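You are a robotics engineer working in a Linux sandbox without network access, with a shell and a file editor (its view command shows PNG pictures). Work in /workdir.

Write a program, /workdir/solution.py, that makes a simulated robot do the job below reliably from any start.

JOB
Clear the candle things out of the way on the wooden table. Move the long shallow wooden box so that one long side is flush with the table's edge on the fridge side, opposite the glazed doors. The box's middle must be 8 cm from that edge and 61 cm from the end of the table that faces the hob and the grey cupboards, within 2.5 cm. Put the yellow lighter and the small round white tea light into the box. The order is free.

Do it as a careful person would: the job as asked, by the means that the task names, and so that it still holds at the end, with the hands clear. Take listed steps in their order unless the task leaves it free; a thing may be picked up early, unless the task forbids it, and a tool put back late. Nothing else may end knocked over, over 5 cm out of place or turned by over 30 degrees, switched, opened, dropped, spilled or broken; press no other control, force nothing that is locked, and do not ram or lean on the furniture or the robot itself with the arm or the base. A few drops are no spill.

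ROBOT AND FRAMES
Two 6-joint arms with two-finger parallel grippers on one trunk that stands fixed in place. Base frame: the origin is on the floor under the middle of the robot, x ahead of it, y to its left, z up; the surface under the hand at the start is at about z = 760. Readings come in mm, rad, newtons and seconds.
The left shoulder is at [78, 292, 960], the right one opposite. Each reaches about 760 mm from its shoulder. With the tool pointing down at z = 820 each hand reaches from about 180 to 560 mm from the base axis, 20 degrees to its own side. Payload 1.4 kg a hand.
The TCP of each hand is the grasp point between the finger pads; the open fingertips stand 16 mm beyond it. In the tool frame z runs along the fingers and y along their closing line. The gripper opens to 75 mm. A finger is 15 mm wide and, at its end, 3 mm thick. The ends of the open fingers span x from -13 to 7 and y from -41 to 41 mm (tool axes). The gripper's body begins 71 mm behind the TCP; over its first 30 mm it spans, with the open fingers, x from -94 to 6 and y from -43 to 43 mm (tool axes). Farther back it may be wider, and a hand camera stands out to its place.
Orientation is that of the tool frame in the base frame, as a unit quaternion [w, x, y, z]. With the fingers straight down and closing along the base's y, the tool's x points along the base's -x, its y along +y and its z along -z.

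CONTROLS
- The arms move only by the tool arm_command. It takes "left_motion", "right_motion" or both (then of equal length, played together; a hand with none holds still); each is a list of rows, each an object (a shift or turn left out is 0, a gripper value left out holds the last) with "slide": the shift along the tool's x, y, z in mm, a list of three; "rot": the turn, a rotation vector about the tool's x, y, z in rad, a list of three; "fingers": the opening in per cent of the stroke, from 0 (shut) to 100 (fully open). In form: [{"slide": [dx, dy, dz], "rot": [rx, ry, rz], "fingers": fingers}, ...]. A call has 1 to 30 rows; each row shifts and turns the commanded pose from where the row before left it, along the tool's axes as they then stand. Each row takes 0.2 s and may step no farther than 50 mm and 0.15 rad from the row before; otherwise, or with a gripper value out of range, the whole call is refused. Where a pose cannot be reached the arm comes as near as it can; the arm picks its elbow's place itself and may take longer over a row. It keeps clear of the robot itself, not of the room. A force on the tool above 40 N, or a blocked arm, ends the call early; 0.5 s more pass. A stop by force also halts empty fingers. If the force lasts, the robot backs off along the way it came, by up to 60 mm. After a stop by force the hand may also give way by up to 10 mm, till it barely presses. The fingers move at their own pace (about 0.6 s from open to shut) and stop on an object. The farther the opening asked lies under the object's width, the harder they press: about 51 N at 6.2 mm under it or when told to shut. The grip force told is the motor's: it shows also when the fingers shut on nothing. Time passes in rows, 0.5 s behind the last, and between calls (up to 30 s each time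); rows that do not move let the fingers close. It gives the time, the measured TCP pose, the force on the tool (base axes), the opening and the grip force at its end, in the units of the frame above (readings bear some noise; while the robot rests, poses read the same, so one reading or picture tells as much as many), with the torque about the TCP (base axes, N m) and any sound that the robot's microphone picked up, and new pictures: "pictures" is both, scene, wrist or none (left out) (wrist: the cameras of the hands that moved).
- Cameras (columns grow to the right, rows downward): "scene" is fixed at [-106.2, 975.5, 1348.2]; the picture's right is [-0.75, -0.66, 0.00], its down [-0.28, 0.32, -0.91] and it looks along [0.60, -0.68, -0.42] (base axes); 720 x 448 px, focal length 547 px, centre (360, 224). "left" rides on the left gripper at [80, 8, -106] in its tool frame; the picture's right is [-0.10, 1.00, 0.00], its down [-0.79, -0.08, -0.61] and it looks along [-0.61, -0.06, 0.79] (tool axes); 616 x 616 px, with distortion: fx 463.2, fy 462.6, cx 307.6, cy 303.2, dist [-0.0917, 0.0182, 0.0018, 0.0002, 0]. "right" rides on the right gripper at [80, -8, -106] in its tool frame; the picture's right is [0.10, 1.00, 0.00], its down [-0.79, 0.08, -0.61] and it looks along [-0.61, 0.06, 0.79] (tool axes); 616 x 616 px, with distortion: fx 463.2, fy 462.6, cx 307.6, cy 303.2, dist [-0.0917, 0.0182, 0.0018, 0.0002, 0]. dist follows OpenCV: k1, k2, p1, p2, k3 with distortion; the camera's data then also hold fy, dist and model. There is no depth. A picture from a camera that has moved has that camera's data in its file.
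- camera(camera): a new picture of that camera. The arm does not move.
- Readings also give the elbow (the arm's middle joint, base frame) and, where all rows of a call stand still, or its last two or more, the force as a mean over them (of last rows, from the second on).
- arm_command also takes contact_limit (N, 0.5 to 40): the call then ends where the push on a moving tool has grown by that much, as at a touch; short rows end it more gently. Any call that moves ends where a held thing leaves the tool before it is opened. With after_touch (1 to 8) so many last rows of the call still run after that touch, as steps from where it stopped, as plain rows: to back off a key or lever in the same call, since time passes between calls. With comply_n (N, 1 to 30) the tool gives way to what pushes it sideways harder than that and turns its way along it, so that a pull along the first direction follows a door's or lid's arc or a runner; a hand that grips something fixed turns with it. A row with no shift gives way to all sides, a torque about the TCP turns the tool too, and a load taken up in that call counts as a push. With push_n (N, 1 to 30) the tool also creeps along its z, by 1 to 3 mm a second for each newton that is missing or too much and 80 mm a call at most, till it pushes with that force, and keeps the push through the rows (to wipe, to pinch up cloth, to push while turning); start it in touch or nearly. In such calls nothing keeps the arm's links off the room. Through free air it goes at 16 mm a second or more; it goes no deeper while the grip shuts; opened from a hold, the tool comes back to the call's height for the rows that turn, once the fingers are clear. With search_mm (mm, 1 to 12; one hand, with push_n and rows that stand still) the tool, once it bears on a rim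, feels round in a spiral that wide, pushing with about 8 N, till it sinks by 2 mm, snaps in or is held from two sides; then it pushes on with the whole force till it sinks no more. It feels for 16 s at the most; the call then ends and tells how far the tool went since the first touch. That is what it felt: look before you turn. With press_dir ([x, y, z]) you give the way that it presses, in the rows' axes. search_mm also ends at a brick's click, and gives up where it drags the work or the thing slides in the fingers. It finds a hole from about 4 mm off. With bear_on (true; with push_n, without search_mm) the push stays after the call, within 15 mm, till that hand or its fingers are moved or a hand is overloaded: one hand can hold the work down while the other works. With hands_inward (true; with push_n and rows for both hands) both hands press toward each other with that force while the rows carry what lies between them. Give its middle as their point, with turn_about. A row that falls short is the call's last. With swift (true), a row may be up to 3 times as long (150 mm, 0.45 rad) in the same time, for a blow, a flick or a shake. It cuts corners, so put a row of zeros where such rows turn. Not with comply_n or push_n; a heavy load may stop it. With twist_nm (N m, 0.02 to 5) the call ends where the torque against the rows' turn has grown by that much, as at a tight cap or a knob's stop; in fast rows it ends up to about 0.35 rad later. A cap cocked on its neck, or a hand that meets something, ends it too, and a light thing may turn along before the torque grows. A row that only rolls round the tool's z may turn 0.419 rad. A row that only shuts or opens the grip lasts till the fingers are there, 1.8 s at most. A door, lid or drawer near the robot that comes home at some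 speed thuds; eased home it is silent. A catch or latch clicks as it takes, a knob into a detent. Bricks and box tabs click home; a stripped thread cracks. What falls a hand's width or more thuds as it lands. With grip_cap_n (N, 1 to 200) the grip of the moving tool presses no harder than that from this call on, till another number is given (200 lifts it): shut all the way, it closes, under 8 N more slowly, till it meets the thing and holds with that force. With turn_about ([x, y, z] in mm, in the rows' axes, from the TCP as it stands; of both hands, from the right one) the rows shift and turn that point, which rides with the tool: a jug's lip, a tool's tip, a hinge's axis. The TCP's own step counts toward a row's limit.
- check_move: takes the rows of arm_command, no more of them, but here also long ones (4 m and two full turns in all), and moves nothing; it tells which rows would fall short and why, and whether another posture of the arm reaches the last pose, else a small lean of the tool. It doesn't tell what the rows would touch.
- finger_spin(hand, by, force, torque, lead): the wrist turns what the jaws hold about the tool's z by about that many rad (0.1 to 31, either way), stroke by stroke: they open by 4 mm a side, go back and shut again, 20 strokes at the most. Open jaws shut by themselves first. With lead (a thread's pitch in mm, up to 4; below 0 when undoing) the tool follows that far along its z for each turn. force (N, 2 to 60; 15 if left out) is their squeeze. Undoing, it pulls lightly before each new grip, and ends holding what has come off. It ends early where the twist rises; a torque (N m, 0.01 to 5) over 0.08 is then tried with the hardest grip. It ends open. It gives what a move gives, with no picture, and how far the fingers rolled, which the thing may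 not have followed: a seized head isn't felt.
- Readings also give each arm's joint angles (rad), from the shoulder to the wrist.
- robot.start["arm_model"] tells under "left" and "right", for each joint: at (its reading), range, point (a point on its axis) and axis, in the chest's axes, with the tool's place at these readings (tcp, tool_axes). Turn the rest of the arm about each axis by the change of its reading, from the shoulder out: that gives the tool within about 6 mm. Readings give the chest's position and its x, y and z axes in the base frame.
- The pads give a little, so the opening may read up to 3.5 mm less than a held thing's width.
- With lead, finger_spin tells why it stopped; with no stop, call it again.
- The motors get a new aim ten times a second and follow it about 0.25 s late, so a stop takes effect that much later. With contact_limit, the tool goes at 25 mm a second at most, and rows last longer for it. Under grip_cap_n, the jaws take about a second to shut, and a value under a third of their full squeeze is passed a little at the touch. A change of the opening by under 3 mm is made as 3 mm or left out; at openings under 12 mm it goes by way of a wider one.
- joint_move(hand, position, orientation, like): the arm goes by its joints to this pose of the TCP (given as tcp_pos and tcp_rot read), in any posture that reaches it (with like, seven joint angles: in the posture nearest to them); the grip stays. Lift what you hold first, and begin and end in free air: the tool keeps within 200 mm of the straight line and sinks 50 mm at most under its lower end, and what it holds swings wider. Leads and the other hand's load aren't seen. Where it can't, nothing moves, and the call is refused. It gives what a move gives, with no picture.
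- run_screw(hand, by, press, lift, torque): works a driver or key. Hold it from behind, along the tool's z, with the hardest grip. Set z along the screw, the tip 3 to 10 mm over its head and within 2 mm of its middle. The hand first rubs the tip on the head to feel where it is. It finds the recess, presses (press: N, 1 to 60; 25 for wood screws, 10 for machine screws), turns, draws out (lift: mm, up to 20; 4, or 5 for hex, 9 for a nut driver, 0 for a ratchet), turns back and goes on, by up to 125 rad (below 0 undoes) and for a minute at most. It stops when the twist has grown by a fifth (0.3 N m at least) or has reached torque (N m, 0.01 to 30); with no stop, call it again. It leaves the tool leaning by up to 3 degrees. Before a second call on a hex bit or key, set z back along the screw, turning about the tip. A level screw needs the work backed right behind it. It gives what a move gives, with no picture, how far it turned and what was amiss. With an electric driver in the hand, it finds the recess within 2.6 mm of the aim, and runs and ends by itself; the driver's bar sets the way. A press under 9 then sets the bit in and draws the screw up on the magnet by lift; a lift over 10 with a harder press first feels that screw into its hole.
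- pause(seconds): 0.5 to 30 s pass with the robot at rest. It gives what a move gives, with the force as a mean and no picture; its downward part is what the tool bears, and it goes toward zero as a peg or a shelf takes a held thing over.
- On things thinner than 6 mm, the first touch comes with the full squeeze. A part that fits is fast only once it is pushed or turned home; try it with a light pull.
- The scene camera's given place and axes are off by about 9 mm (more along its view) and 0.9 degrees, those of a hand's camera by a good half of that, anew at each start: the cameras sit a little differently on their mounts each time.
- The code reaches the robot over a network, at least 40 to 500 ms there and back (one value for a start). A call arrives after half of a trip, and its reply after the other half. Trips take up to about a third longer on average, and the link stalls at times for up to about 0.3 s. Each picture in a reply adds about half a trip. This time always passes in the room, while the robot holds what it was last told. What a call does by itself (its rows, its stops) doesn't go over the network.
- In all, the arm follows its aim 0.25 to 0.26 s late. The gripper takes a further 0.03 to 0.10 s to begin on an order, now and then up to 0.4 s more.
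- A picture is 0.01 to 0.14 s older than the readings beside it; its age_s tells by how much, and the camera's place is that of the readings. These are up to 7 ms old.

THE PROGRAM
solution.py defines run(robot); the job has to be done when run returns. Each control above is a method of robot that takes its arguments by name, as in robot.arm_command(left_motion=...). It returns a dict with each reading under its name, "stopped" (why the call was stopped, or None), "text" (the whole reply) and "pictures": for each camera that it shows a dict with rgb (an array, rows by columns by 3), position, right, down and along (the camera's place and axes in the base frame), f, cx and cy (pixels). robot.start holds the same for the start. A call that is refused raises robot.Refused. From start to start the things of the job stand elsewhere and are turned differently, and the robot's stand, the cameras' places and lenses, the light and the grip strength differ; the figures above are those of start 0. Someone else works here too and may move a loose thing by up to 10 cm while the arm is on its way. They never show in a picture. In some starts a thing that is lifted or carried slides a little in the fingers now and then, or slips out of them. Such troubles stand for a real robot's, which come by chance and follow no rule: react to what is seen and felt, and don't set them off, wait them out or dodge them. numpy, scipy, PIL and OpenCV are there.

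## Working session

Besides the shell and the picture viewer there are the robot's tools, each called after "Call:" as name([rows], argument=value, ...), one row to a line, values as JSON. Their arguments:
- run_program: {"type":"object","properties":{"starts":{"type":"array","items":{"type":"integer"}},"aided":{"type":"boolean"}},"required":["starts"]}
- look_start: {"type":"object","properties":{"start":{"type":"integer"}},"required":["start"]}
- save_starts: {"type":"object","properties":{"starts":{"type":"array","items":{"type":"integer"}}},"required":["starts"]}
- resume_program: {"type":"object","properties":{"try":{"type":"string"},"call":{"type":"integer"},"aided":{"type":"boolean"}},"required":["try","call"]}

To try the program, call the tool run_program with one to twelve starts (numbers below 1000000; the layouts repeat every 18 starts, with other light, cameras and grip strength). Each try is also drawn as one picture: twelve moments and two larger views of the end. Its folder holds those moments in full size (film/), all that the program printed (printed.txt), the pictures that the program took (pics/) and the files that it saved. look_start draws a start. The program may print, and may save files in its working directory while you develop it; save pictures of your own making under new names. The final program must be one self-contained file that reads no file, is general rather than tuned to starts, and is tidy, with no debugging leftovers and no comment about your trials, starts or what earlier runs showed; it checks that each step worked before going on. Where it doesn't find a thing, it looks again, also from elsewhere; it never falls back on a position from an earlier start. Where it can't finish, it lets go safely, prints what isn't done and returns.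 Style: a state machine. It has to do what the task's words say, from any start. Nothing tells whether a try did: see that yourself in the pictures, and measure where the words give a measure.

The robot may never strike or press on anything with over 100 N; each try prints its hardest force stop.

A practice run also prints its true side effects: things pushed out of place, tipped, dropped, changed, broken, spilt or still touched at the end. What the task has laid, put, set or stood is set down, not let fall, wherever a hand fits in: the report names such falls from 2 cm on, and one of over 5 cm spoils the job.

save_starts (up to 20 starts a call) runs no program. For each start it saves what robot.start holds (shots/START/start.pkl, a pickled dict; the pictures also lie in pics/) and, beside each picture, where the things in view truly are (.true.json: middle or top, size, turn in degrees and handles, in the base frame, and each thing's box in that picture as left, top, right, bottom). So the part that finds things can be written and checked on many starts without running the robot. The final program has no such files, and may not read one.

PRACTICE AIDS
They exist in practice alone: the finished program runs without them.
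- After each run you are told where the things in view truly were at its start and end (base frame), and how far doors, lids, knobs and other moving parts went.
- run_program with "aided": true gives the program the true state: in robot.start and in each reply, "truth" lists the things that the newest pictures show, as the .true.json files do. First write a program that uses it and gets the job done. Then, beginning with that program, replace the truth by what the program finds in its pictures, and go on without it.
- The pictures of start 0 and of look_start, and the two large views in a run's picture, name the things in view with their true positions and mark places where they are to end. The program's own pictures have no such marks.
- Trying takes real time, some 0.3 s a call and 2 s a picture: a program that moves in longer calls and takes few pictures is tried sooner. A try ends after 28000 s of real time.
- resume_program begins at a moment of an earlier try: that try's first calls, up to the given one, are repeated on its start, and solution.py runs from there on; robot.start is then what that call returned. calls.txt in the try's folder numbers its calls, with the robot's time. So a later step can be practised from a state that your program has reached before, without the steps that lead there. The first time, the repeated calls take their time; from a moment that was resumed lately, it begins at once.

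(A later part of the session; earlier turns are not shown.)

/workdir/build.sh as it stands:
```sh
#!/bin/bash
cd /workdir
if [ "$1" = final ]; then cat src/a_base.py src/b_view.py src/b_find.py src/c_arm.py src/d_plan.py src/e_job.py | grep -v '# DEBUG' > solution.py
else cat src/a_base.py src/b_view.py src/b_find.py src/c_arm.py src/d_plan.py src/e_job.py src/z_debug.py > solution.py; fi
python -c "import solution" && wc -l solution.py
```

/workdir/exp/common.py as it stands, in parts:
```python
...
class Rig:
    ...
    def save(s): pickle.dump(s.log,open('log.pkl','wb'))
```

View /workdir/runs/024_start104/film.png

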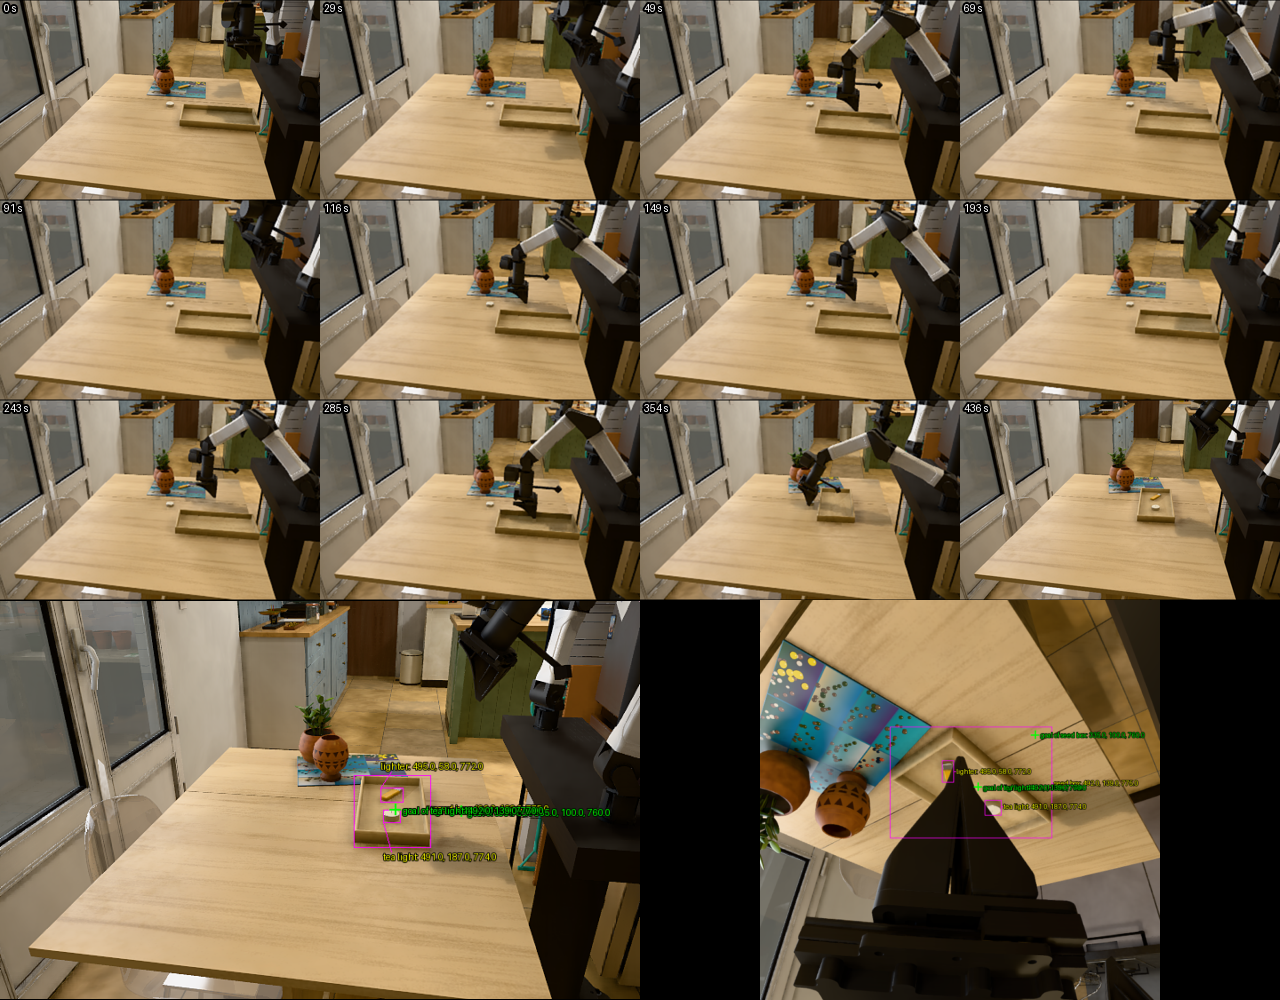

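```bash
cd /workdir && cat src/c_arm.py src/d_plan.py
```

```text
# ---------------------------------------------------------------------------- the arms

MAX_LAG, MAX_TURN_LAG = 13.0, deg(3.5)  # the soft joints press with about half a newton per mm
TOUCH_FORCE = 5.0  # upward; more than the joints' friction shows
EASY_BEND = 0.95  # a straighter elbow makes the hand jerk


class Trouble(Exception):
    """A step did not work out; the state machine lets go, looks again and decides anew."""


class Arm:
    """One arm. Poses passed in and out are true ones: the readings' errors are allowed for."""

    def __init__(self, robot, name):
        self.robot, self.name, self.reply = robot, name, robot.start
        chest = Pose(np.array(self.reply["chest position"], float), np.array(self.reply["chest axes"], float).T)
        self.chain = Chain(self.reply["arm_model"][name], chest)
        self.shoulder = self.chain.points[0]
        self.calibration = Calibration(self.chain)
        self.command = self.reading
        self.adrift = True  # the pose that the motors aim at is only guessed

    @property
    def reading(self):
        return Pose(np.array(self.reply[f"{self.name}_tcp_pos"], float),
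                    quaternion_axes(self.reply[f"{self.name}_tcp_rot"]))

    @property
    def joints(self):
        return np.array(self.reply[f"{self.name}_joint angles"])[self.chain.used]

    @property
    def gap(self):
        return self.reply[f"{self.name}_finger_gap"]

    @property
    def pose(self):
        return self.calibration.chain.forward(self.joints)[0]

    def solve(self, pose, joints=None):
        """The joint readings at which the tool truly has this pose, or None."""
        return self.calibration.chain.solve(pose, self.joints if joints is None else joints)

    def strain(self, poses):
        """The cost of stretching through the poses; it is infinite if one of them is out of reach."""
        joints, bend = self.joints, EASY_BEND
        for pose in poses:
            joints = self.solve(pose, joints)
            if joints is None:
                return np.inf
            bend = min(bend, joints[ELBOW])
        return 60.0 * (EASY_BEND - bend)

    def _play(self, commands, gap=None, **options):
        """Send the commanded poses as rows. The fingers go to their gap in the last of them."""
        for first in range(0, len(commands), 30):
            rows, last = [], self.command
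            for number, pose in enumerate(commands[first:first + 30], first):
                rows.append({"slide": (last.axes.T @ (pose.pos - last.pos)).tolist(),
                             "rot": rotation_vector(last.axes.T @ pose.axes).tolist()})
                if gap is not None and number >= len(commands) - 5:
                    rows[-1]["fingers"] = float(np.clip(100 * gap / STROKE, 0, 100))
                last = pose
            self.reply = self.robot.arm_command(**{f"{self.name}_motion": rows}, **options)
            self._note(last)

    def _note(self, command):
        """Keep track of the commanded pose after a move."""
        fell_short = bool(self.reply["stopped"]) or "out of reach" in self.reply["text"]
        self.command = self.reading if fell_short else command
        self.adrift |= fell_short
        if self.reply["stopped"]:
            raise Trouble(self.reply["stopped"])

    def _anchor(self):
        """Make the guess at the commanded pose true. The hand has to be in free air."""
        self.adrift = False
        self.reply = self.robot.joint_move(
            hand=self.name, position=self.command.pos.tolist(),
            orientation=np.roll(Rotation.from_matrix(self.command.axes).as_quat(), 1).tolist(),
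            like=list(self.reply[f"{self.name}_joint angles"]))
        self._note(self.command)

    def _aim(self, pose):
        """The command for a pose. It keeps the tool's present lag, as far as friction explains it."""
        shift, turn = self.reading.offset_to(self.command)
        lag = np.clip(shift, -MAX_LAG, MAX_LAG), np.clip(turn, -MAX_TURN_LAG, MAX_TURN_LAG)
        return self.reading.moved(*self.pose.offset_to(pose)).moved(*lag)

    def sweep(self, goal):
        """Joint readings, a row apart, on the straight way from the present ones to the goal."""
        coarse = [self.chain.forward(joints)[0] for joints in np.linspace(self.joints, goal, 9)]
        offsets = [a.offset_to(b) for a, b in zip(coarse, coarse[1:])]
        rows = max(max(np.linalg.norm(shift) / 35, np.linalg.norm(turn) / 0.11) for shift, turn in offsets)
        return np.linspace(self.joints, goal, int(np.ceil(rows * len(offsets))) + 2)[1:]

    def transit(self, pose, gap=None):
        """A longer move through free air."""
        goal = self.solve(pose)
        if goal is None:
            raise Trouble(f"the {self.name} hand cannot reach a pose on its way")
        path = [self.chain.forward(joints)[0] for joints in self.sweep(goal)]
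        self._play(self.command.line_to(path[0], 45, 0.14) + path[1:], gap)

    def move(self, pose, within=None, stride=20.0):
        """A straight move; with a tolerance, what friction left undone is made up afterwards."""
        for _ in range(4):
            self._play(self.command.line_to(self._aim(pose), stride, 0.1))
            shift, turn = self.pose.offset_to(pose)
            if within is None or max(np.linalg.norm(shift), 100 * np.linalg.norm(turn)) < within:
                break

    def glide(self, poses):
        """Pass through the poses in short moves, each of which corrects the one before."""
        for pose in poses:
            for step in self.pose.line_to(pose, 35.0, 0.25):
                self.move(step, stride=15.0)

    def touch_down(self, pose):
        """Sink onto the pose's spot till the tool bears on something. Returns how much higher that is."""
        stalls = 0
        for _ in range(20):
            before = self.pose.pos
            self.move(Pose(at_height((before if stalls else pose.pos)[:2], before[2] - 6), pose.axes))
            stalls = stalls + 1 if before[2] - self.pose.pos[2] < 1.5 else 0
            pressing = (self.reading.pos[2] - self.command.pos[2] > MAX_LAG
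                        and self.reply[f"{self.name}_wrist_force"][2] > TOUCH_FORCE)
            if stalls > (0 if pressing else 4):
                break
        return self.pose.pos[2] - pose.pos[2]

    def ease(self):
        """Stop pressing, so that the hand does not spring when the fingers open."""
        shift, turn = self.reading.offset_to(self.command)
        self._play(self.command.line_to(self.reading.moved(0.3 * shift, 0.3 * turn), 15.0, 0.1))

    def fingers(self, gap, force=200.0):
        """Open or shut the fingers on the spot."""
        self._play([self.command] * (2 if gap else 5), gap, grip_cap_n=force)

    def look(self):
        picture = self.robot.camera(camera=self.name)["pictures"][self.name]
        return View(picture, self.calibration, self.joints, self.gap)

    def stand_at(self, post, middle):
        """Go to a look-out with shut fingers. Returns whether it is in reach."""
        x, aside, z, inward, tilt = post
        side = np.sign(self.shoulder[1])
        for lower in (0, 30, 60):
            pose = Pose.downward([x, middle + side * aside, z - lower], -side * deg(inward), deg(tilt))
            if self.solve(pose) is not None:
                if np.linalg.norm(pose.pos - self.pose.pos) > 20 or self.gap > 3:
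                    self.transit(pose, gap=0)
                if self.adrift:
                    self._anchor()
                return True
        return False


# ---------------------------------------------------------------------------- planning

LOOK_BACK = 110.0  # distance from a grasp at which the hand stops to look
CARRY_HEIGHT = BOX_HEIGHT + 12.0
RISE = 70.0  # of a hand that has let go
WALL_GAP = 44.0
WIDE_PLAY, TIGHT_PLAY = 13.5, 7.0  # between an item and each open finger


class Layout:
    """What is known to stand on the table."""

    def __init__(self):
        self.box = None
        self.items = {}
        self.pots = []  # (middle, radius)
        self.mat = np.empty((0, 2))  # points on its outline
        self.failures = []  # tool poses of grasps that did not work out

    def floor(self, xy):
        """The height of what a thing at this place lies on."""
        if self.box.outside(xy, BOX_LENGTH, BOX_WIDTH) < 0:
            return TABLE_Z + BOX_FLOOR
        on_mat = len(self.mat) > 2 and cv2.pointPolygonTest(np.float32(self.mat), tuple(xy), False) > 0
        return TABLE_Z + MAT_HEIGHT * on_mat

    def distrust(self, pose):
        """The cost of a grasp for being like one that failed."""
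        offsets = [pose.offset_to(failed) for failed in self.failures]
        return 30.0 * sum(np.linalg.norm(shift) < 25 and np.linalg.norm(turn) < deg(12) for shift, turn in offsets)

    def in_box(self, name):
        known = self.box is not None and name in self.items
        return known and self.box.outside(self.items[name].xy, BOX_LENGTH, BOX_WIDTH) < -BOX_WALL - 6

    def hems_in(self, box, name):
        """Whether the box, standing at this spot, leaves the fingers little room round the item."""
        return box.outside(self.items[name].xy, BOX_LENGTH, BOX_WIDTH) < 50

    def move_box(self, spot):
        """Note the box's new place; what lies in it has gone along."""
        spot = Spot(spot.xy, self.box.yaw + wrap(spot.yaw - self.box.yaw, np.pi))
        for name in filter(self.in_box, self.items):
            item = self.items[name]
            self.items[name] = Spot(spot.place(self.box.local(item.xy)), item.yaw + spot.yaw - self.box.yaw)
        self.box = spot

    def posts(self, names):
        """Upright cylinders (x, y, radius, top) for the pots and the named items."""
        posts = [(*xy, radius + 6, TABLE_Z + POT_HEIGHT) for xy, radius in self.pots]
        for name in names:
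            length, width, height = ITEM_SIZE[name]
            for along in np.unique([width - length, 0, length - width]) / 2:
                posts.append((*self.items[name].place([along, 0]), width / 2 + 1, TABLE_Z + BOX_FLOOR + height))
        return np.array(posts).reshape(-1, 4)

    def clearance(self, poses, gap, touching=None):
        """Least distance of the hand from all but the thing that it is meant to touch."""
        spheres = hand_spheres(gap)
        centres = np.concatenate([pose.place(spheres[:, :3]) for pose in poses])
        radii = np.tile(spheres[:, 3], len(poses))
        xy, z = centres[:, :2], centres[:, 2]
        solids = [(np.linalg.norm(xy - post[:2], axis=1) - post[2], post[3])
                  for post in self.posts(name for name in self.items if name != touching)]
        solids.append((xy[:, 0] - STAND_FRONT, STAND_TOP))
        if touching != BOX:
            to_wall = np.abs(self.box.outside(xy, BOX_LENGTH - BOX_WALL, BOX_WIDTH - BOX_WALL)) - BOX_WALL / 2
            solids.append((to_wall, TABLE_Z + BOX_HEIGHT))
        gaps = [np.hypot(np.maximum(aside, 0), np.maximum(z - top, 0)) - radii for aside, top in solids]
        gaps.append((z - TABLE_Z - radii)[radii > 12])
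        return min(gap.min() for gap in gaps)

    def box_clearance(self, spots):
        """For each place of the box, its distance from the things that stand outside it."""
        posts = self.posts(name for name in self.items if not self.in_box(name))
        points = np.concatenate([posts[:, :2], self.mat, [[1e4, 0.0]]])
        radii = np.r_[posts[:, 2], np.zeros(len(self.mat) + 1)]
        return np.array([(spot.outside(points, BOX_LENGTH, BOX_WIDTH) - radii).min() for spot in spots])


def crowding(clearance, wanted):
    """The cost of having less room than wanted."""
    return 0.25 * max(0.0, wanted - clearance) ** 2


def cheapest(options, surcharge):
    """Of (cost, option) pairs, the option that costs least with its surcharge, or None."""
    least, best = np.inf, None
    for cost, option in sorted(options, key=lambda pair: pair[0]):
        if cost >= least:
            break
        cost += surcharge(option)
        if cost < least:
            least, best = cost, option
    return best


@dataclass
class Grasp:
    """A way to take hold of a thing; for the box, also the route along which it is then slid."""
    arm: Arm
    name: str
    point: tuple  # in the thing's frame
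    turn: float  # the tool's yaw against the thing's
    tilt: float
    gap: float  # of the open fingers
    route: list = None

    def pose(self, spot, floor=TABLE_Z + BOX_FLOOR):
        """The tool's pose with its fingertips on the floor, either side of the thing at this spot."""
        pose = Pose.downward([0, 0, 0], spot.yaw + self.turn, self.tilt)
        return pose.shifted(np.r_[spot.place(self.point) - pose.place(PINCH)[:2],
                                  floor - pose.place(FINGER_ENDS)[:, 2].min()])


def plan_drop(layout, grasp):
    """The tool's pose at the best place in the box for setting an item down, or None."""
    arm, box, options = grasp.arm, layout.box, []
    length, width, _ = ITEM_SIZE[grasp.name]
    others = [spot.xy for name, spot in layout.items.items() if name != grasp.name]
    for along, across, turn in itertools.product((-90, -55, -20, 20, 55, 90), (-20, 0, 20), (0, -20, 20, -40, 40)):
        xy = box.place([along, across])
        reach = xy - arm.shoulder[:2]
        spot = Spot(xy, np.arctan2(reach[1], reach[0]) + deg(turn) - grasp.turn)
        pose = grasp.pose(spot)
        ends = spot.place([[-length / 2, 0], [length / 2, 0]])
        room = min(layout.clearance([pose, pose.shifted(RISE * UP)], width + 20, touching=grasp.name),
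                   -box.outside(ends, BOX_LENGTH, BOX_WIDTH).max() - BOX_WALL - 8)
        apart = min((np.linalg.norm(xy - other) - length / 2 - 20 for other in others), default=np.inf)
        cost = crowding(room, 20) + crowding(apart, 35) + layout.distrust(pose)
        cost += 0.1 * (abs(turn) + abs(across) + abs(abs(along) - 55)) + 0.05 * np.linalg.norm(reach)
        if room > 3:
            options.append((cost, pose))
    return cheapest(options, lambda pose: arm.strain([pose.shifted(RISE * UP), pose]))


def item_grasps(arm, name, spot):
    """Grasps of an item that point away from the arm's shoulder, each with a cost for its awkwardness."""
    reach = spot.xy - arm.shoulder[:2]
    outward = np.arctan2(reach[1], reach[0])
    if name == LIGHTER:
        ways = [(spot.yaw + flip + deg(skew), -inset * np.cos(flip), 3.0 * abs(skew) + 0.7 * abs(inset - 6))
                for flip, skew, inset in itertools.product((0, np.pi), (0, -12, 12), (6, 13, 20))]
    else:
        ways = [(outward + deg(turn), 0.0, 0.0) for turn in range(-100, 101, 10)]
    for (yaw, along, cost), tilt, play in itertools.product(ways, range(0, 43, 3), (WIDE_PLAY, TIGHT_PLAY)):
        aside = abs(wrap(yaw - outward))
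        if aside < deg(115):
            yield (cost + 0.8 * tilt + 5 * aside + 0.1 * np.linalg.norm(reach) + 8 * (WIDE_PLAY - play),
                   Grasp(arm, name, (along, 0.0), wrap(yaw - spot.yaw), deg(tilt), ITEM_SIZE[name][1] + 2 * play))


def plan_pick(layout, arms, name):
    """The roomiest and most upright grasp of an item from which the box can be reached, or None."""
    spot = layout.items[name]

    def surcharge(grasp):
        pose = grasp.pose(spot, layout.floor(spot.xy))
        way = [pose.backed(LOOK_BACK), pose.backed(40), pose, pose.shifted(CARRY_HEIGHT * UP)]
        room = min(layout.clearance(way, gap, touching=name) for gap in (grasp.gap, ITEM_SIZE[name][1]))
        if room < -4:  # the spheres stand out beyond the hand
            return np.inf
        overshoot = pose.shifted(at_height(12 * heading(spot.yaw + grasp.turn), -8))
        return crowding(room, 20) + layout.distrust(pose) + grasp.arm.strain(way + [overshoot])

    options = [option for arm in arms for option in item_grasps(arm, name, spot)]
    for _ in range(8):
        best = cheapest(options, surcharge)
        if best is None or plan_drop(layout, best) is not None:
            return best
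        options = [(cost, grasp) for cost, grasp in options if grasp.arm is not best.arm or grasp.tilt != best.tilt]
    return None


def plan_route(layout, goal):
    """Places of the box on the shortest roomy way to the goal, and the cost of that way."""
    start, best = layout.box, (np.inf, None)
    first_steps = [(0, 0), (0, 40), (0, 90), (-40, 40), (-60, 0), (40, 0), (0, -40)]
    last_steps = [(0, 0), (0, 80), (0, 150), (0, 220), (0, 300), (60, 150), (60, 220), (0, -80)]
    for first, last in itertools.product(first_steps, last_steps):
        corners = [start, Spot(start.xy + first, start.yaw), Spot(goal.xy + last, goal.yaw), goal]
        route, length = [], 0.0
        for a, b in zip(corners, corners[1:]):
            count = int(np.ceil(max(a.distance(b) / 25, abs(b.yaw - a.yaw) / deg(8))))
            route += [Spot(a.xy + (b.xy - a.xy) * s, a.yaw + (b.yaw - a.yaw) * s)
                      for s in np.linspace(0, 1, count + 1)[1:]]
            length += a.distance(b)
        room = layout.box_clearance([start] + route)
        stays_on_table = min(spot.xy[0] for spot in corners) > min(start.xy[0], goal.xy[0]) - 1
        if route and stays_on_table and room.min() > min(room[0] - 1, 5):
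            cost = length + sum(crowding(gap, 35) for gap in room)
            best = min(best, (cost, route), key=lambda option: option[0])
    return best


def plan_hold(layout, arms, goal):
    """The easiest hold on a long wall by which one hand can slide the box to its goal, or None."""
    box, options = layout.box, []

    def surcharge(grasp):
        poses = [grasp.pose(spot) for spot in [box] + grasp.route[2:-1:3] + grasp.route[-1:]]
        way = [poses[0].backed(LOOK_BACK), *poses, poses[-1].shifted(RISE * UP)]
        room = layout.clearance(way, grasp.gap, touching=BOX)
        if room < 0:
            return np.inf
        reach = max(np.linalg.norm(pose.pos - grasp.arm.shoulder) for pose in poses)
        return crowding(room, 25) + layout.distrust(poses[0]) + 0.2 * reach + grasp.arm.strain(way)

    nearest = box.yaw + wrap(goal.yaw - box.yaw, np.pi)
    for yaw in (nearest, nearest - np.pi * np.sign(nearest - box.yaw)):
        length, route = plan_route(layout, Spot(goal.xy, yaw)) if abs(yaw - box.yaw) < deg(140) else (np.inf, None)
        if route is not None:
            for arm, side, along, turn, tilt in itertools.product(
                    arms, (-1, 1), (0, -45, 45, -90, 90), (0, np.pi), (0, 12, 24)):
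                point = (along, side * (BOX_WIDTH - BOX_WALL) / 2)
                ends_outside = route[-1].place(point)[0] < goal.xy[0]  # on the wall at the table's edge
                options.append((0.2 * length + 0.5 * abs(along) + 2 * tilt + 45 * ends_outside,
                                Grasp(arm, BOX, point, turn, deg(tilt), WALL_GAP, route)))
    return cheapest(options, surcharge)


def plan_room(layout, arms, name):
    """A hold by which to slide the box along its length, clear of an item that it hems in, or None."""
    box = layout.box
    if not layout.hems_in(box, name):
        return None
    along = box.local(layout.items[name].xy)[0]
    return plan_hold(layout, arms, Spot(box.place([along - np.copysign(BOX_LENGTH / 2 + 85, along), 0]), box.yaw))
```

```bash
cd /workdir && ./build.sh && cat src/z_debug.py && python3 - <<'E'
from PIL import Image
import glob
names=['026_left','030_left','061_left','064_left','094_left','096_left','243_left','246_left']
W=400
im=Image.new('RGB',(W*4,W*2))
for i,n in enumerate(names):
    im.paste(Image.open(f'runs/024_start104/pics/{n}.png').resize((W,W)),((i%4)*W,(i//4)*W))
im.save('x.png')
E
```

```text
1367 solution.py


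DROP = False


class _Tap:
    def __init__(s, robot):
        s.r, s.start, s.Refused, s.tag, s.log = robot, robot.start, robot.Refused, '', [dict(robot.start, tag='start')]
        s.trace = []
    def __getattr__(s, name):
        def call(**kw):
            r = getattr(s.r, name)(**kw)
            d = dict(s.log[-1] if name == 'camera' else {}); d.update(r, tag=s.tag, call=name); d.pop('arm_model', None); d['args'] = kw; s.log.append(d)
            for h in ('left', 'right'):
                if h + '_motion' in kw:
                    s.trace.append(f"{len(s.log)-1} {s.tag} t{r['time_s']} {h} n{len(kw[h+'_motion'])} {r[h+'_tcp_pos']} F{r[h+'_wrist_force']} gap {r[h+'_finger_gap']} {(r['stopped'] or '')[:110]} {[l[:150] for l in r['text'].splitlines() if 'reach' in l or 'sound' in l]}")
            if name == 'joint_move': s.trace.append(f"!! {len(s.log)-1} {s.tag} joint_move {kw['hand']} {np.array(kw['position'])} -> {r[kw['hand']+'_tcp_pos']}")
            if name == 'camera': s.trace.append(f"{len(s.log)-1} {s.tag} camera {kw['camera']}")
            return r
        return call


def run(robot):
    import pickle, traceback
    np.set_printoptions(precision=1, suppress=True, linewidth=160)
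    tap = _Tap(robot); job = Job(tap); notes = []
    def spy(name):
        f = getattr(job, name)
        def g():
            tap.tag = name; n = f(); lay = job.layout
            s = f"== {name}->{n.name} call {len(tap.log)-1}"
            if name in ('survey', 'look', 'watch_box'):
                s += f" box {lay.box and np.r_[lay.box.xy, np.degrees(lay.box.yaw)]} " + " ".join(f"{k[:3]} {np.r_[v.xy, np.degrees(v.yaw)]}" for k, v in lay.items.items())
            if name == 'survey': s += f" goal {job.goal and job.goal.xy} pots {[np.r_[p, r].round() for p, r in lay.pots]}"
            if name == 'decide' and n.name != 'FINISH':
                p = job.grasp; s += f" {p.arm.name} turn {np.degrees(p.turn):.0f} tilt {np.degrees(p.tilt):.0f} {np.array(p.point)} gap {p.gap}"
            if name in ('grasp_box', 'pick'): s += f" bias {job.bias} gap {job.grasp.arm.gap}"
            tap.trace.append(s)
            if name == 'finish': print(dict(job.tries), 'goal', job.goal and job.goal.xy, 'box', lay.box and lay.box.xy)
            return n
        setattr(job, name, g)
    for st in State:
        if st is not State.END: spy(st.name.lower())
    if DROP:
        rng = np.random.default_rng(int(abs(robot.start['left_tcp_pos'][0]) * 10 + robot.start['pictures']['left']['rgb'].sum() % 1000)); done = set()
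        for arm in job.arms:
            def glide(poses, arm=arm, plain=arm.glide):
                if tap.tag == 'carry' and job.grasp.name not in done:
                    done.add(job.grasp.name); s = rng.uniform(0.5, 0.68); shift, turn = arm.pose.offset_to(poses[0])
                    plain([arm.pose.moved(s * shift, s * turn)]); arm.fingers(arm.gap + 12); arm.fingers(0, 20.0)
                    raise Trouble(f"INJECTED drop at {s:.2f} {arm.pose.pos}")
                plain(poses)
            arm.glide = glide
    import builtins
    def _print(*a):
        t = ' '.join(map(str, a)); tap.trace.append('!! ' + t)
        if not t.startswith('  '): builtins.print(t[:130])
    globals()['print'] = _print
    try: job.run()
    finally:
        cal = {a.name: (a.chain.rest - a.calibration.chain.rest, a.calibration.camera_shift, a.calibration.camera_turn, a.calibration.wood) for a in job.arms}
        pickle.dump(tap.log, open('log.pkl', 'wb')); pickle.dump(cal, open('cal.pkl', 'wb')); open('trace.txt', 'w').write('\n'.join(tap.trace))
```

View /workdir/x.png

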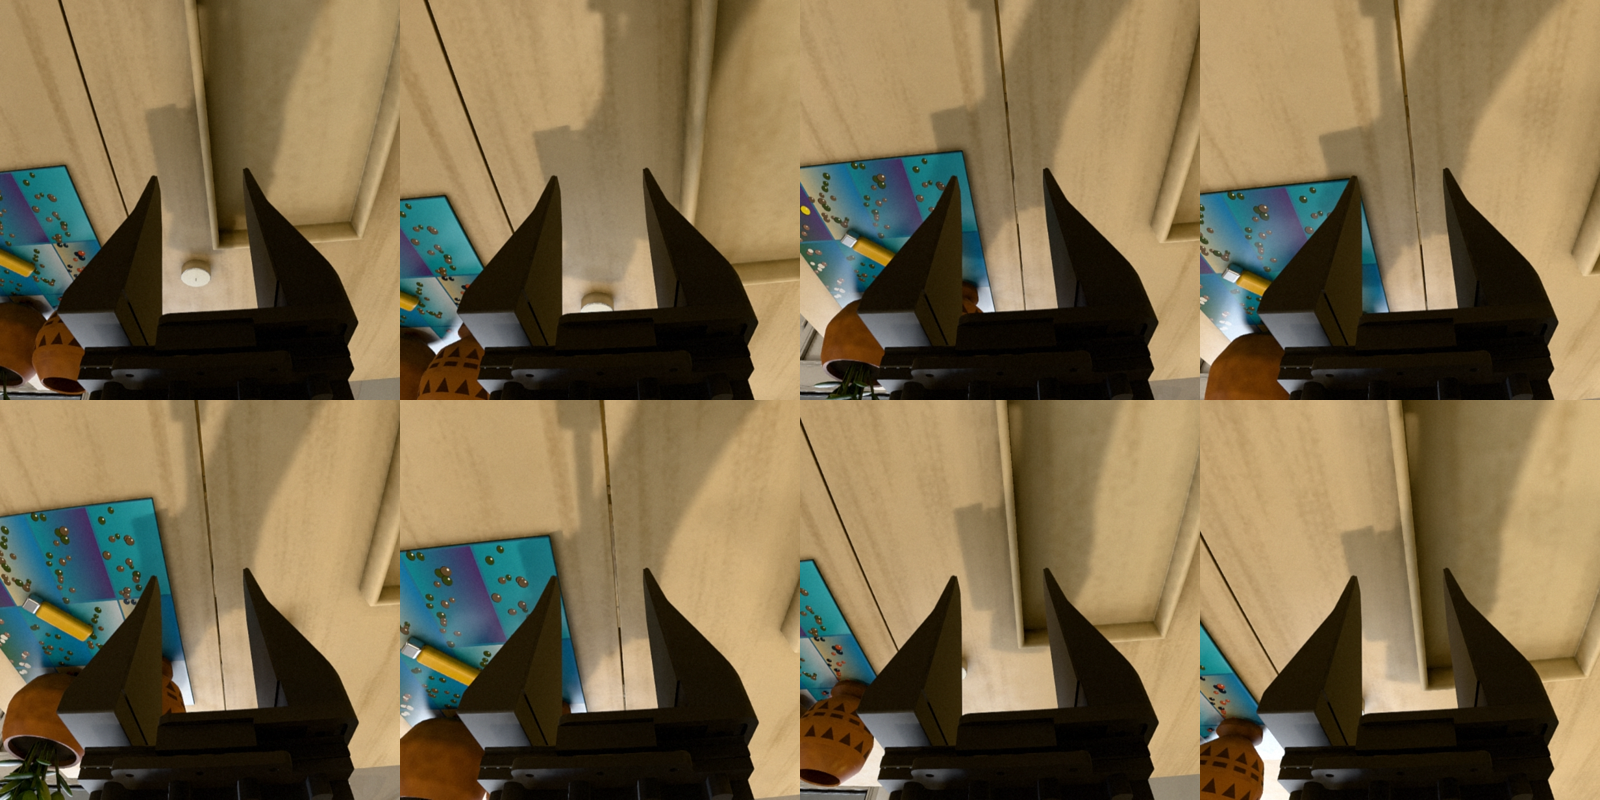

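Call:
run_program(starts=[104], aided=true)

```text
start 104: the program ran to its end; ended at 216 s after 172 calls; force stops 0; side effects: none; picture: runs/025_start104/film.png
truly, at the start (base frame, mm): seed box middle [391.0, 260.0, 775.0], turned 0.0 degrees; drop-leaf table top [650.0, 380.0, 760.0], turned 0.0 degrees; lighter middle [564.0, -85.0, 769.0], turned 42.0 degrees; tea light middle [615.0, 154.0, 767.0], turned -177.0 degrees; glass table mat middle [600.0, -73.0, 762.0], turned 0.0 degrees; carved coconut bowl middle [662.0, -2.0, 823.0], turned 0.0 degrees; jade plant middle [690.0, -125.0, 854.0], turned 0.0 degrees
truly, at the end (base frame, mm): seed box middle [330.0, 101.0, 775.0], turned 90.0 degrees; drop-leaf table top [650.0, 380.0, 760.0], turned 0.0 degrees; lighter middle [331.0, 26.0, 772.0], turned 50.0 degrees; tea light middle [340.0, 154.0, 774.0], turned 170.0 degrees
truly, parts that move: table leaf turns from 0 (shut) to 90 (open) degrees: -0 at the start, -0 to -0 on the way, -0 at the end
Done: the box is in its place with both things in it
{'box': 2, 'tea light': 1, 'aims': 1, 'lighter': 1} goal [339.4  97.5] box [342.8  97.3]
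```

```bash
cd /workdir && cat src/b_find.py
```

```text
# ---------------------------------------------------------------------------- finding things

WORK_AREA = np.array([[260.0, -350.0], [800.0, 520.0]])


def grid(xs, ys):
    return np.stack(np.meshgrid(xs, ys, indexing="ij"), axis=-1)


def area_grid(area, step):
    return grid(*(np.arange(low, high, step) for low, high in area.T))


def around(xy, reach):
    return np.array([xy - reach, xy + reach])


def peak(values):
    """Where the values are greatest, to a fraction of a step."""
    k = int(np.clip(np.argmax(values), 1, len(values) - 2))
    before, at, after = values[k - 1:k + 2]
    return k + float(np.clip((after - before) / max(2 * (2 * at - before - after), 1e-9), -1, 1))


def find_brink(views, ray, span, box):
    """How far along a ray the wood ends in a straight edge across the given span, or None."""
    xy = ray.place(grid(np.arange(0.0, 600.0), np.arange(*span, 3.0)))
    shades, valids, hits = [], [], 0
    for view in views:
        tone, seen = view.sample(xy, TABLE_Z)
        at_rim = xy + (view.camera.pos[:2] - xy) * BOX_HEIGHT / (view.camera.pos[2] - TABLE_Z)
        seen &= np.minimum(box.outside(xy, BOX_LENGTH, BOX_WIDTH), box.outside(at_rim, BOX_LENGTH, BOX_WIDTH)) > 8
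        shades.append(ndimage.uniform_filter1d(3.0 * tone[..., 2] - 2.4 * tone[..., 1], 3, axis=1))
        valids.append(ndimage.minimum_filter1d(seen, 25, axis=0, mode="constant"))
        broad = ndimage.uniform_filter1d(shades[-1], 9, axis=0)
        hits += ((np.roll(broad, 8, axis=0) - np.roll(broad, -8, axis=0) > 0.27) & valids[-1]).sum(axis=1)
    counts = np.sum(valids, axis=(0, 2))
    found = np.flatnonzero((hits > 0.7 * counts) & (np.any(valids, axis=0).sum(axis=1) > 60))
    if len(found) == 0:
        return None
    first, places, weights = found[0] - 4, [], []
    for view, shade, valid in zip(views, shades, valids):
        columns = valid[first + 8]
        if columns.sum() > 15:
            places.append(first + peak(-np.gradient(shade[first:first + 24, columns].mean(axis=1))))
            distances = np.linalg.norm(at_height(xy[first, columns], TABLE_Z) - view.camera.pos, axis=1)
            weights.append((distances ** -4).sum())
    return np.average(places, weights=weights) if places else None


def find_goal(views, box):
    """The box's place, measured from the table's end on the left and from its near edge, or None."""
    to_end = Spot(np.array([WORK_AREA[0, 0], 250.0]), np.pi / 2)
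    end = find_brink(views, to_end, (-350, 0), box)
    if end is None:
        return None
    to_edge = Spot(np.array([450.0, to_end.xy[1] + end - EDGE_ROUNDING - FROM_END]), np.pi)
    edge = find_brink(views, to_edge, (-280, 280), box)
    if edge is None:
        return None
    return Spot(to_edge.place([edge - EDGE_ROUNDING - FROM_EDGE, 0]), np.pi / 2)


def rim_shade(tone):
    """A grey in which the box's rim is bright and its walls are dark, and shadows count for little."""
    return 2.0 * tone[..., 2] - 1.3 * tone[..., 1]


def rim_response(shade, seen, toward, step):
    """How much each sample looks like the middle of a rim that runs along the second axis.

    The wall under a rim shows dark on the side of the camera, which toward tells by its sign.
    """
    def band(low, high):
        offsets = np.arange(-10, 10.01, step)
        weights = np.clip((np.minimum(offsets - low, high - offsets) + step / 2) / step, 0, 1)
        return ndimage.correlate1d(shade, weights / weights.sum(), axis=0)

    rim, ahead, behind = band(-3, 3.5), band(4.5, 9), band(-9, -4.5)
    near, far = np.where(toward > 0, ahead, behind), np.where(toward > 0, behind, ahead)
    response = np.tanh((rim - near) / 0.25) + 0.4 * np.tanh((rim - far) / 0.25)
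    response = np.where((rim < 0.6) & (rim > -0.9), response, np.minimum(response, 0))
    return response, ndimage.minimum_filter1d(seen, int(18 / step) + 1, axis=0, mode="constant")


def search_box(views, area):
    """The few places about the area that best match the box's rim."""
    step, middle, half = 2.5, area.mean(axis=0), np.ptp(area, axis=0).max() / 2 + 100
    line = np.arange(-half, half, step)
    xy = middle + grid(line, line)
    samples = [view.sample(xy, TABLE_Z + BOX_HEIGHT) for view in views]
    stacks = [np.float32(np.dstack([rim_shade(tone), seen, view.camera.pos[:2] - xy]))
              for view, (tone, seen) in zip(views, samples)]
    long, wide = (round((side - BOX_WALL) / 2 / step) for side in (BOX_LENGTH, BOX_WIDTH))
    best = []
    for yaw in deg(np.arange(0, 90, 3.0)):
        frame, rims = Spot(middle, yaw), [0.0, 0.0]
        turn = cv2.getRotationMatrix2D((half / step, half / step), -np.degrees(yaw), 1.0)
        for stack in stacks:
            turned = cv2.warpAffine(stack, turn, stack.shape[:2])
            for axis, facing in enumerate(frame.axes.T):
                part = np.swapaxes(turned, 0, axis)
                response, valid = rim_response(part[..., 0], part[..., 1] > 0.99, part[..., 2:] @ facing, step)
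                rims[axis] += ndimage.maximum_filter1d(np.where(valid, response - 0.45, 0), 3, axis=0)
        for extra, (a, b) in ((0.0, (long, wide)), (np.pi / 2, (wide, long))):
            score = wall_pair(rims[0], a, b) + wall_pair(rims[1], b, a).T
            i, j = np.unravel_index(np.argmax(score), score.shape)
            best.append((score[i, j], Spot(frame.place([line[i], line[j]]), yaw + extra)))
    spots = []
    for _, spot in sorted(best, key=lambda found: -found[0]):
        if all(spot.distance(other) > 15 or abs(wrap(spot.yaw - other.yaw, np.pi)) > deg(7) for other in spots):
            spots.append(spot)
    return spots[:4]


def wall_pair(rims, apart, half_length):
    walls = ndimage.uniform_filter1d(rims, 2 * half_length, axis=1, mode="constant") * half_length
    padded = np.pad(walls, ((apart, apart), (0, 0)))
    return padded[:-2 * apart] + padded[2 * apart:]


# Stretches of the rim: which way the wall faces, how far it is from the middle, and where along it.
RIM_PIECES = [(facing, (BOX_WIDTH - BOX_WALL) / 2, along) for facing in (-np.pi / 2, np.pi / 2)
              for along in (-112, -38, 38, 112)]
RIM_PIECES += [(facing, (BOX_LENGTH - BOX_WALL) / 2, along) for facing in (0.0, np.pi) for along in (-34, 34)]


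@dataclass
class BoxFit:
    """A place of the box, and for each piece of its rim in how many pictures it is in sight and matches."""
    spot: Spot
    seen: np.ndarray
    matched: np.ndarray

    @property
    def agrees(self):
        return self.matched.sum() >= max(1, 0.7 * self.seen.sum())

    @property
    def complete(self):
        walls = np.add.reduceat(self.matched > 0, [0, 4, 8])
        return self.agrees and (walls >= [2, 2, 1]).all() and walls.sum() >= 8


def fit_box(views, guess, yaw_spread=deg(4)):
    """Fit the box's rim near a guess. Its known size also tells how high the cameras truly are."""
    spread = np.array([12.0, 12.0, yaw_spread, 6.0])
    change = np.zeros(4)  # shift, turn and height
    for reach in (14.0, 9.0, 7.0):
        spot, offsets = Spot(guess.xy + change[:2], guess.yaw + change[2]), np.arange(-reach - 10, reach + 10.1)
        rows, found, strengths, nearness = [], [], [], []
        for view, (facing, distance, along) in itertools.product(views, RIM_PIECES):
            wall, rim_z = Spot(spot.xy, spot.yaw + facing), TABLE_Z + BOX_HEIGHT - change[3]
            normal, sight = heading(wall.yaw), at_height(wall.place([distance, along]), rim_z) - view.camera.pos
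            tone, seen = view.sample(wall.place(grid(distance + offsets, along + np.arange(-32.0, 33.0, 2.0))), rim_z)
            response, valid = rim_response(rim_shade(tone), seen, -normal @ sight[:2], 1.0)
            whole = valid[10:-10].all(axis=0)
            profile = response[10:-10, whole].mean(axis=1) if whole.sum() > 10 else np.full(3, np.nan)
            strengths.append(profile.max())
            found.append(peak(np.nan_to_num(profile)) - reach)
            rows.append([*normal, -along, normal @ sight[:2] / sight[2]])
            nearness.append(min(1.0, 400.0 / np.linalg.norm(sight)) ** 4)
        rows, found, strengths = np.array(rows), np.array(found), np.array(strengths)
        weights, step = np.clip(np.nan_to_num(strengths) - 0.15, 0, 0.5) * nearness, np.zeros(4)
        for width in (reach, reach / 2, reach / 3):
            trust = weights / (1 + ((found - rows @ step) / width) ** 2) ** 2
            step = np.linalg.solve(rows.T * trust @ rows + np.diag(spread ** -2),
                                   rows.T * trust @ found - change / spread ** 2)
        change += step
    matched = (strengths > 0.25) & (np.abs(found - rows @ step) < 6.0)
    seen = matched | np.isfinite(strengths) & (np.abs(rows[:, 3]) > 0.15)  # seen from right above, a wall may not show
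    seen, matched = (flags.reshape(len(views), -1).sum(axis=0) for flags in (seen, matched))
    return BoxFit(Spot(guess.xy + change[:2], guess.yaw + change[2]), seen, matched)


def find_box(views, area=WORK_AREA):
    fits = [fit for fit in (fit_box(views, spot) for spot in search_box(views, area)) if fit.complete]
    return max(fits, key=lambda fit: 2 * fit.matched.sum() - fit.seen.sum()).spot if fits else None


def match_tea_light(view, area, floor, toppled):
    """The best white disc of the tea light's size: how well it matches (up to 1), and its spot."""
    step, (diameter, _, height) = 1.5, ITEM_SIZE[TEA_LIGHT]
    xy = area_grid(area + [[-diameter], [diameter]], step)
    tone, seen = view.sample(xy, floor + height)
    if toppled:  # its shiny underside differs from the wood in hue alone
        tone = tone - tone[..., :1]
    smooth = cv2.medianBlur(tone, 5)  # without the wick
    colour = cv2.blur(smooth, (7, 7))
    white = np.where(seen, (tone + [0.9, 0.2, 0.0]).min(axis=2), np.nan)
    sights = unit(view.camera.pos - at_height(xy, floor + height))[..., :2]
    votes, weights = 0.0, 0.0
    for direction in heading(np.linspace(0, 2 * np.pi, 20, endpoint=False)).T:
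        inner, outer = (np.int32(np.round(-direction * (diameter / 2 + side) / step)) for side in (-5.0, 3.0))
        contrast = np.roll(white, inner, axis=(0, 1)) - np.roll(white, outer, axis=(0, 1))
        unevenness = np.linalg.norm(np.roll(smooth, inner, axis=(0, 1)) - colour, axis=2)
        weight = np.isfinite(contrast) * (1 + 0.5 * sights @ direction)  # glare on the table dims the far outline
        votes += weight * np.tanh(np.nan_to_num(contrast) / 0.12) * np.exp(-(unevenness / 0.3) ** 2)
        weights += weight
    votes /= np.maximum(weights, 16)
    red, green, blue = np.moveaxis(colour, 2, 0)
    plausible = (np.abs(blue - green - 0.25) < 0.18) & (np.abs(red - green + 0.27) < 0.27) & (green > -0.5)
    inside = ((xy > area[0]) & (xy < area[1])).all(axis=2)
    score = cv2.GaussianBlur(np.where(plausible & inside, votes, 0.0), (0, 0), 1.0)
    return score.max(), Spot(xy[np.unravel_index(np.argmax(score), score.shape)])


def match_lighter(view, area, floor, toppled):
    """The best yellow patch of the lighter's size: how well it matches (up to 1), and its spot."""
    step, (width, height) = 1.5, sorted(ITEM_SIZE[LIGHTER][1:], reverse=not toppled)
    xy = area_grid(area + [[-LIGHTER_BODY], [LIGHTER_BODY]], step)
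    tone, seen = view.sample(xy, floor + height / 2)
    red, green, blue = np.moveaxis(tone, 2, 0)
    yellow = seen & (green - blue > 0.3 + np.maximum(-green, 0)) & (np.abs(red - green) < 0.28)
    disc = cv2.getStructuringElement(cv2.MORPH_ELLIPSE, (int(width / 2),) * 2)
    parts, count = ndimage.label(cv2.morphologyEx(np.uint8(yellow), cv2.MORPH_OPEN, disc))
    best = 0.0, None
    for part in range(1, count + 1):
        points = xy[parts == part]
        spreads, axes = np.linalg.eigh(np.cov(points.T))
        spot = Spot(points.mean(axis=0), np.arctan2(axes[1, 1], axes[0, 1]))
        sight = (at_height(spot.xy, floor) - view.camera.pos)
        smear = np.abs(sight[:2] @ spot.axes / sight[2]) * height  # its sides show beside its top
        sizes = np.sqrt(12 * spreads[::-1])
        misses = (sizes - np.hypot([LIGHTER_BODY, width], smear)) / [25.0, 12.0]
        ring = seen & (np.abs(spot.outside(xy, *sizes) - 10) < 4)
        contrast = np.median((green - blue)[parts == part]) - np.percentile((green - blue)[ring], 70)
        score = np.exp(-misses @ misses) * np.clip(contrast / 0.3, 0, 1)
        if score > best[0] and (spot.xy > area[0]).all() and (spot.xy < area[1]).all():
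            best = score, spot
    return best


def find_item(views, name, area=WORK_AREA, floor=TABLE_Z + 3, least=0.75):
    """The item's spot, or None. Toppled, the tea light is upside down and the lighter on its narrow side."""
    match = match_lighter if name == LIGHTER else match_tea_light
    for toppled in (False, True):
        score, spot = max((match(view, area, floor, toppled) for view in views), key=lambda found: found[0])
        if score > least:
            return spot
    return None


def agreed_mask(views, xy, z, has_colour):
    """The points of a level grid that have a colour in every picture which shows them."""
    samples = [view.sample(xy, z) for view in views]
    seen = np.array([seen for _, seen in samples])
    coloured = np.array([has_colour(*np.moveaxis(tone, 2, 0)) for tone, _ in samples])
    return (seen & coloured).any(axis=0) & (coloured | ~seen).all(axis=0)


def find_pots(views):
    """The middles and radii of the round terracotta pots."""
    step = 3.0
    xy = area_grid(WORK_AREA, step)
    mask = agreed_mask(views, xy, POT_BELLY_Z, lambda red, green, blue: (red - green > 0.25) & (green < -0.5))
    room = step * ndimage.distance_transform_edt(ndimage.binary_fill_holes(ndimage.binary_closing(mask, iterations=2)))
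    pots = []
    while room.max() > 25:
        radius, middle = room.max(), xy[room > room.max() - 3]
        middle = middle[np.linalg.norm(middle - xy[room == radius][0], axis=1) < 40].mean(axis=0)
        pots.append((middle, radius))
        room[np.linalg.norm(xy - middle, axis=2) < radius + 30] = 0
    return pots


def find_mat(views):
    """Points on the outline of the blue glass mat."""
    xy = area_grid(WORK_AREA, 3.0)
    blue_parts = 0
    for view in views:
        tone, seen = view.sample(xy, TABLE_Z + MAT_HEIGHT)
        blue_parts += ndimage.binary_opening(seen & (tone[..., 2] - tone[..., 0] > 0.6) & (tone[..., 0] < -0.3))
    parts, count = ndimage.label(ndimage.binary_closing(blue_parts > 0, iterations=5))
    if count == 0:
        return np.empty((0, 2))
    hull = cv2.convexHull(np.float32(xy[parts == np.argmax(np.bincount(parts[parts > 0]))]))[:, 0]
    return np.concatenate([np.linspace(a, b, int(np.linalg.norm(b - a) / 15) + 1, endpoint=False)
                           for a, b in zip(hull, np.roll(hull, -1, axis=0))])
```

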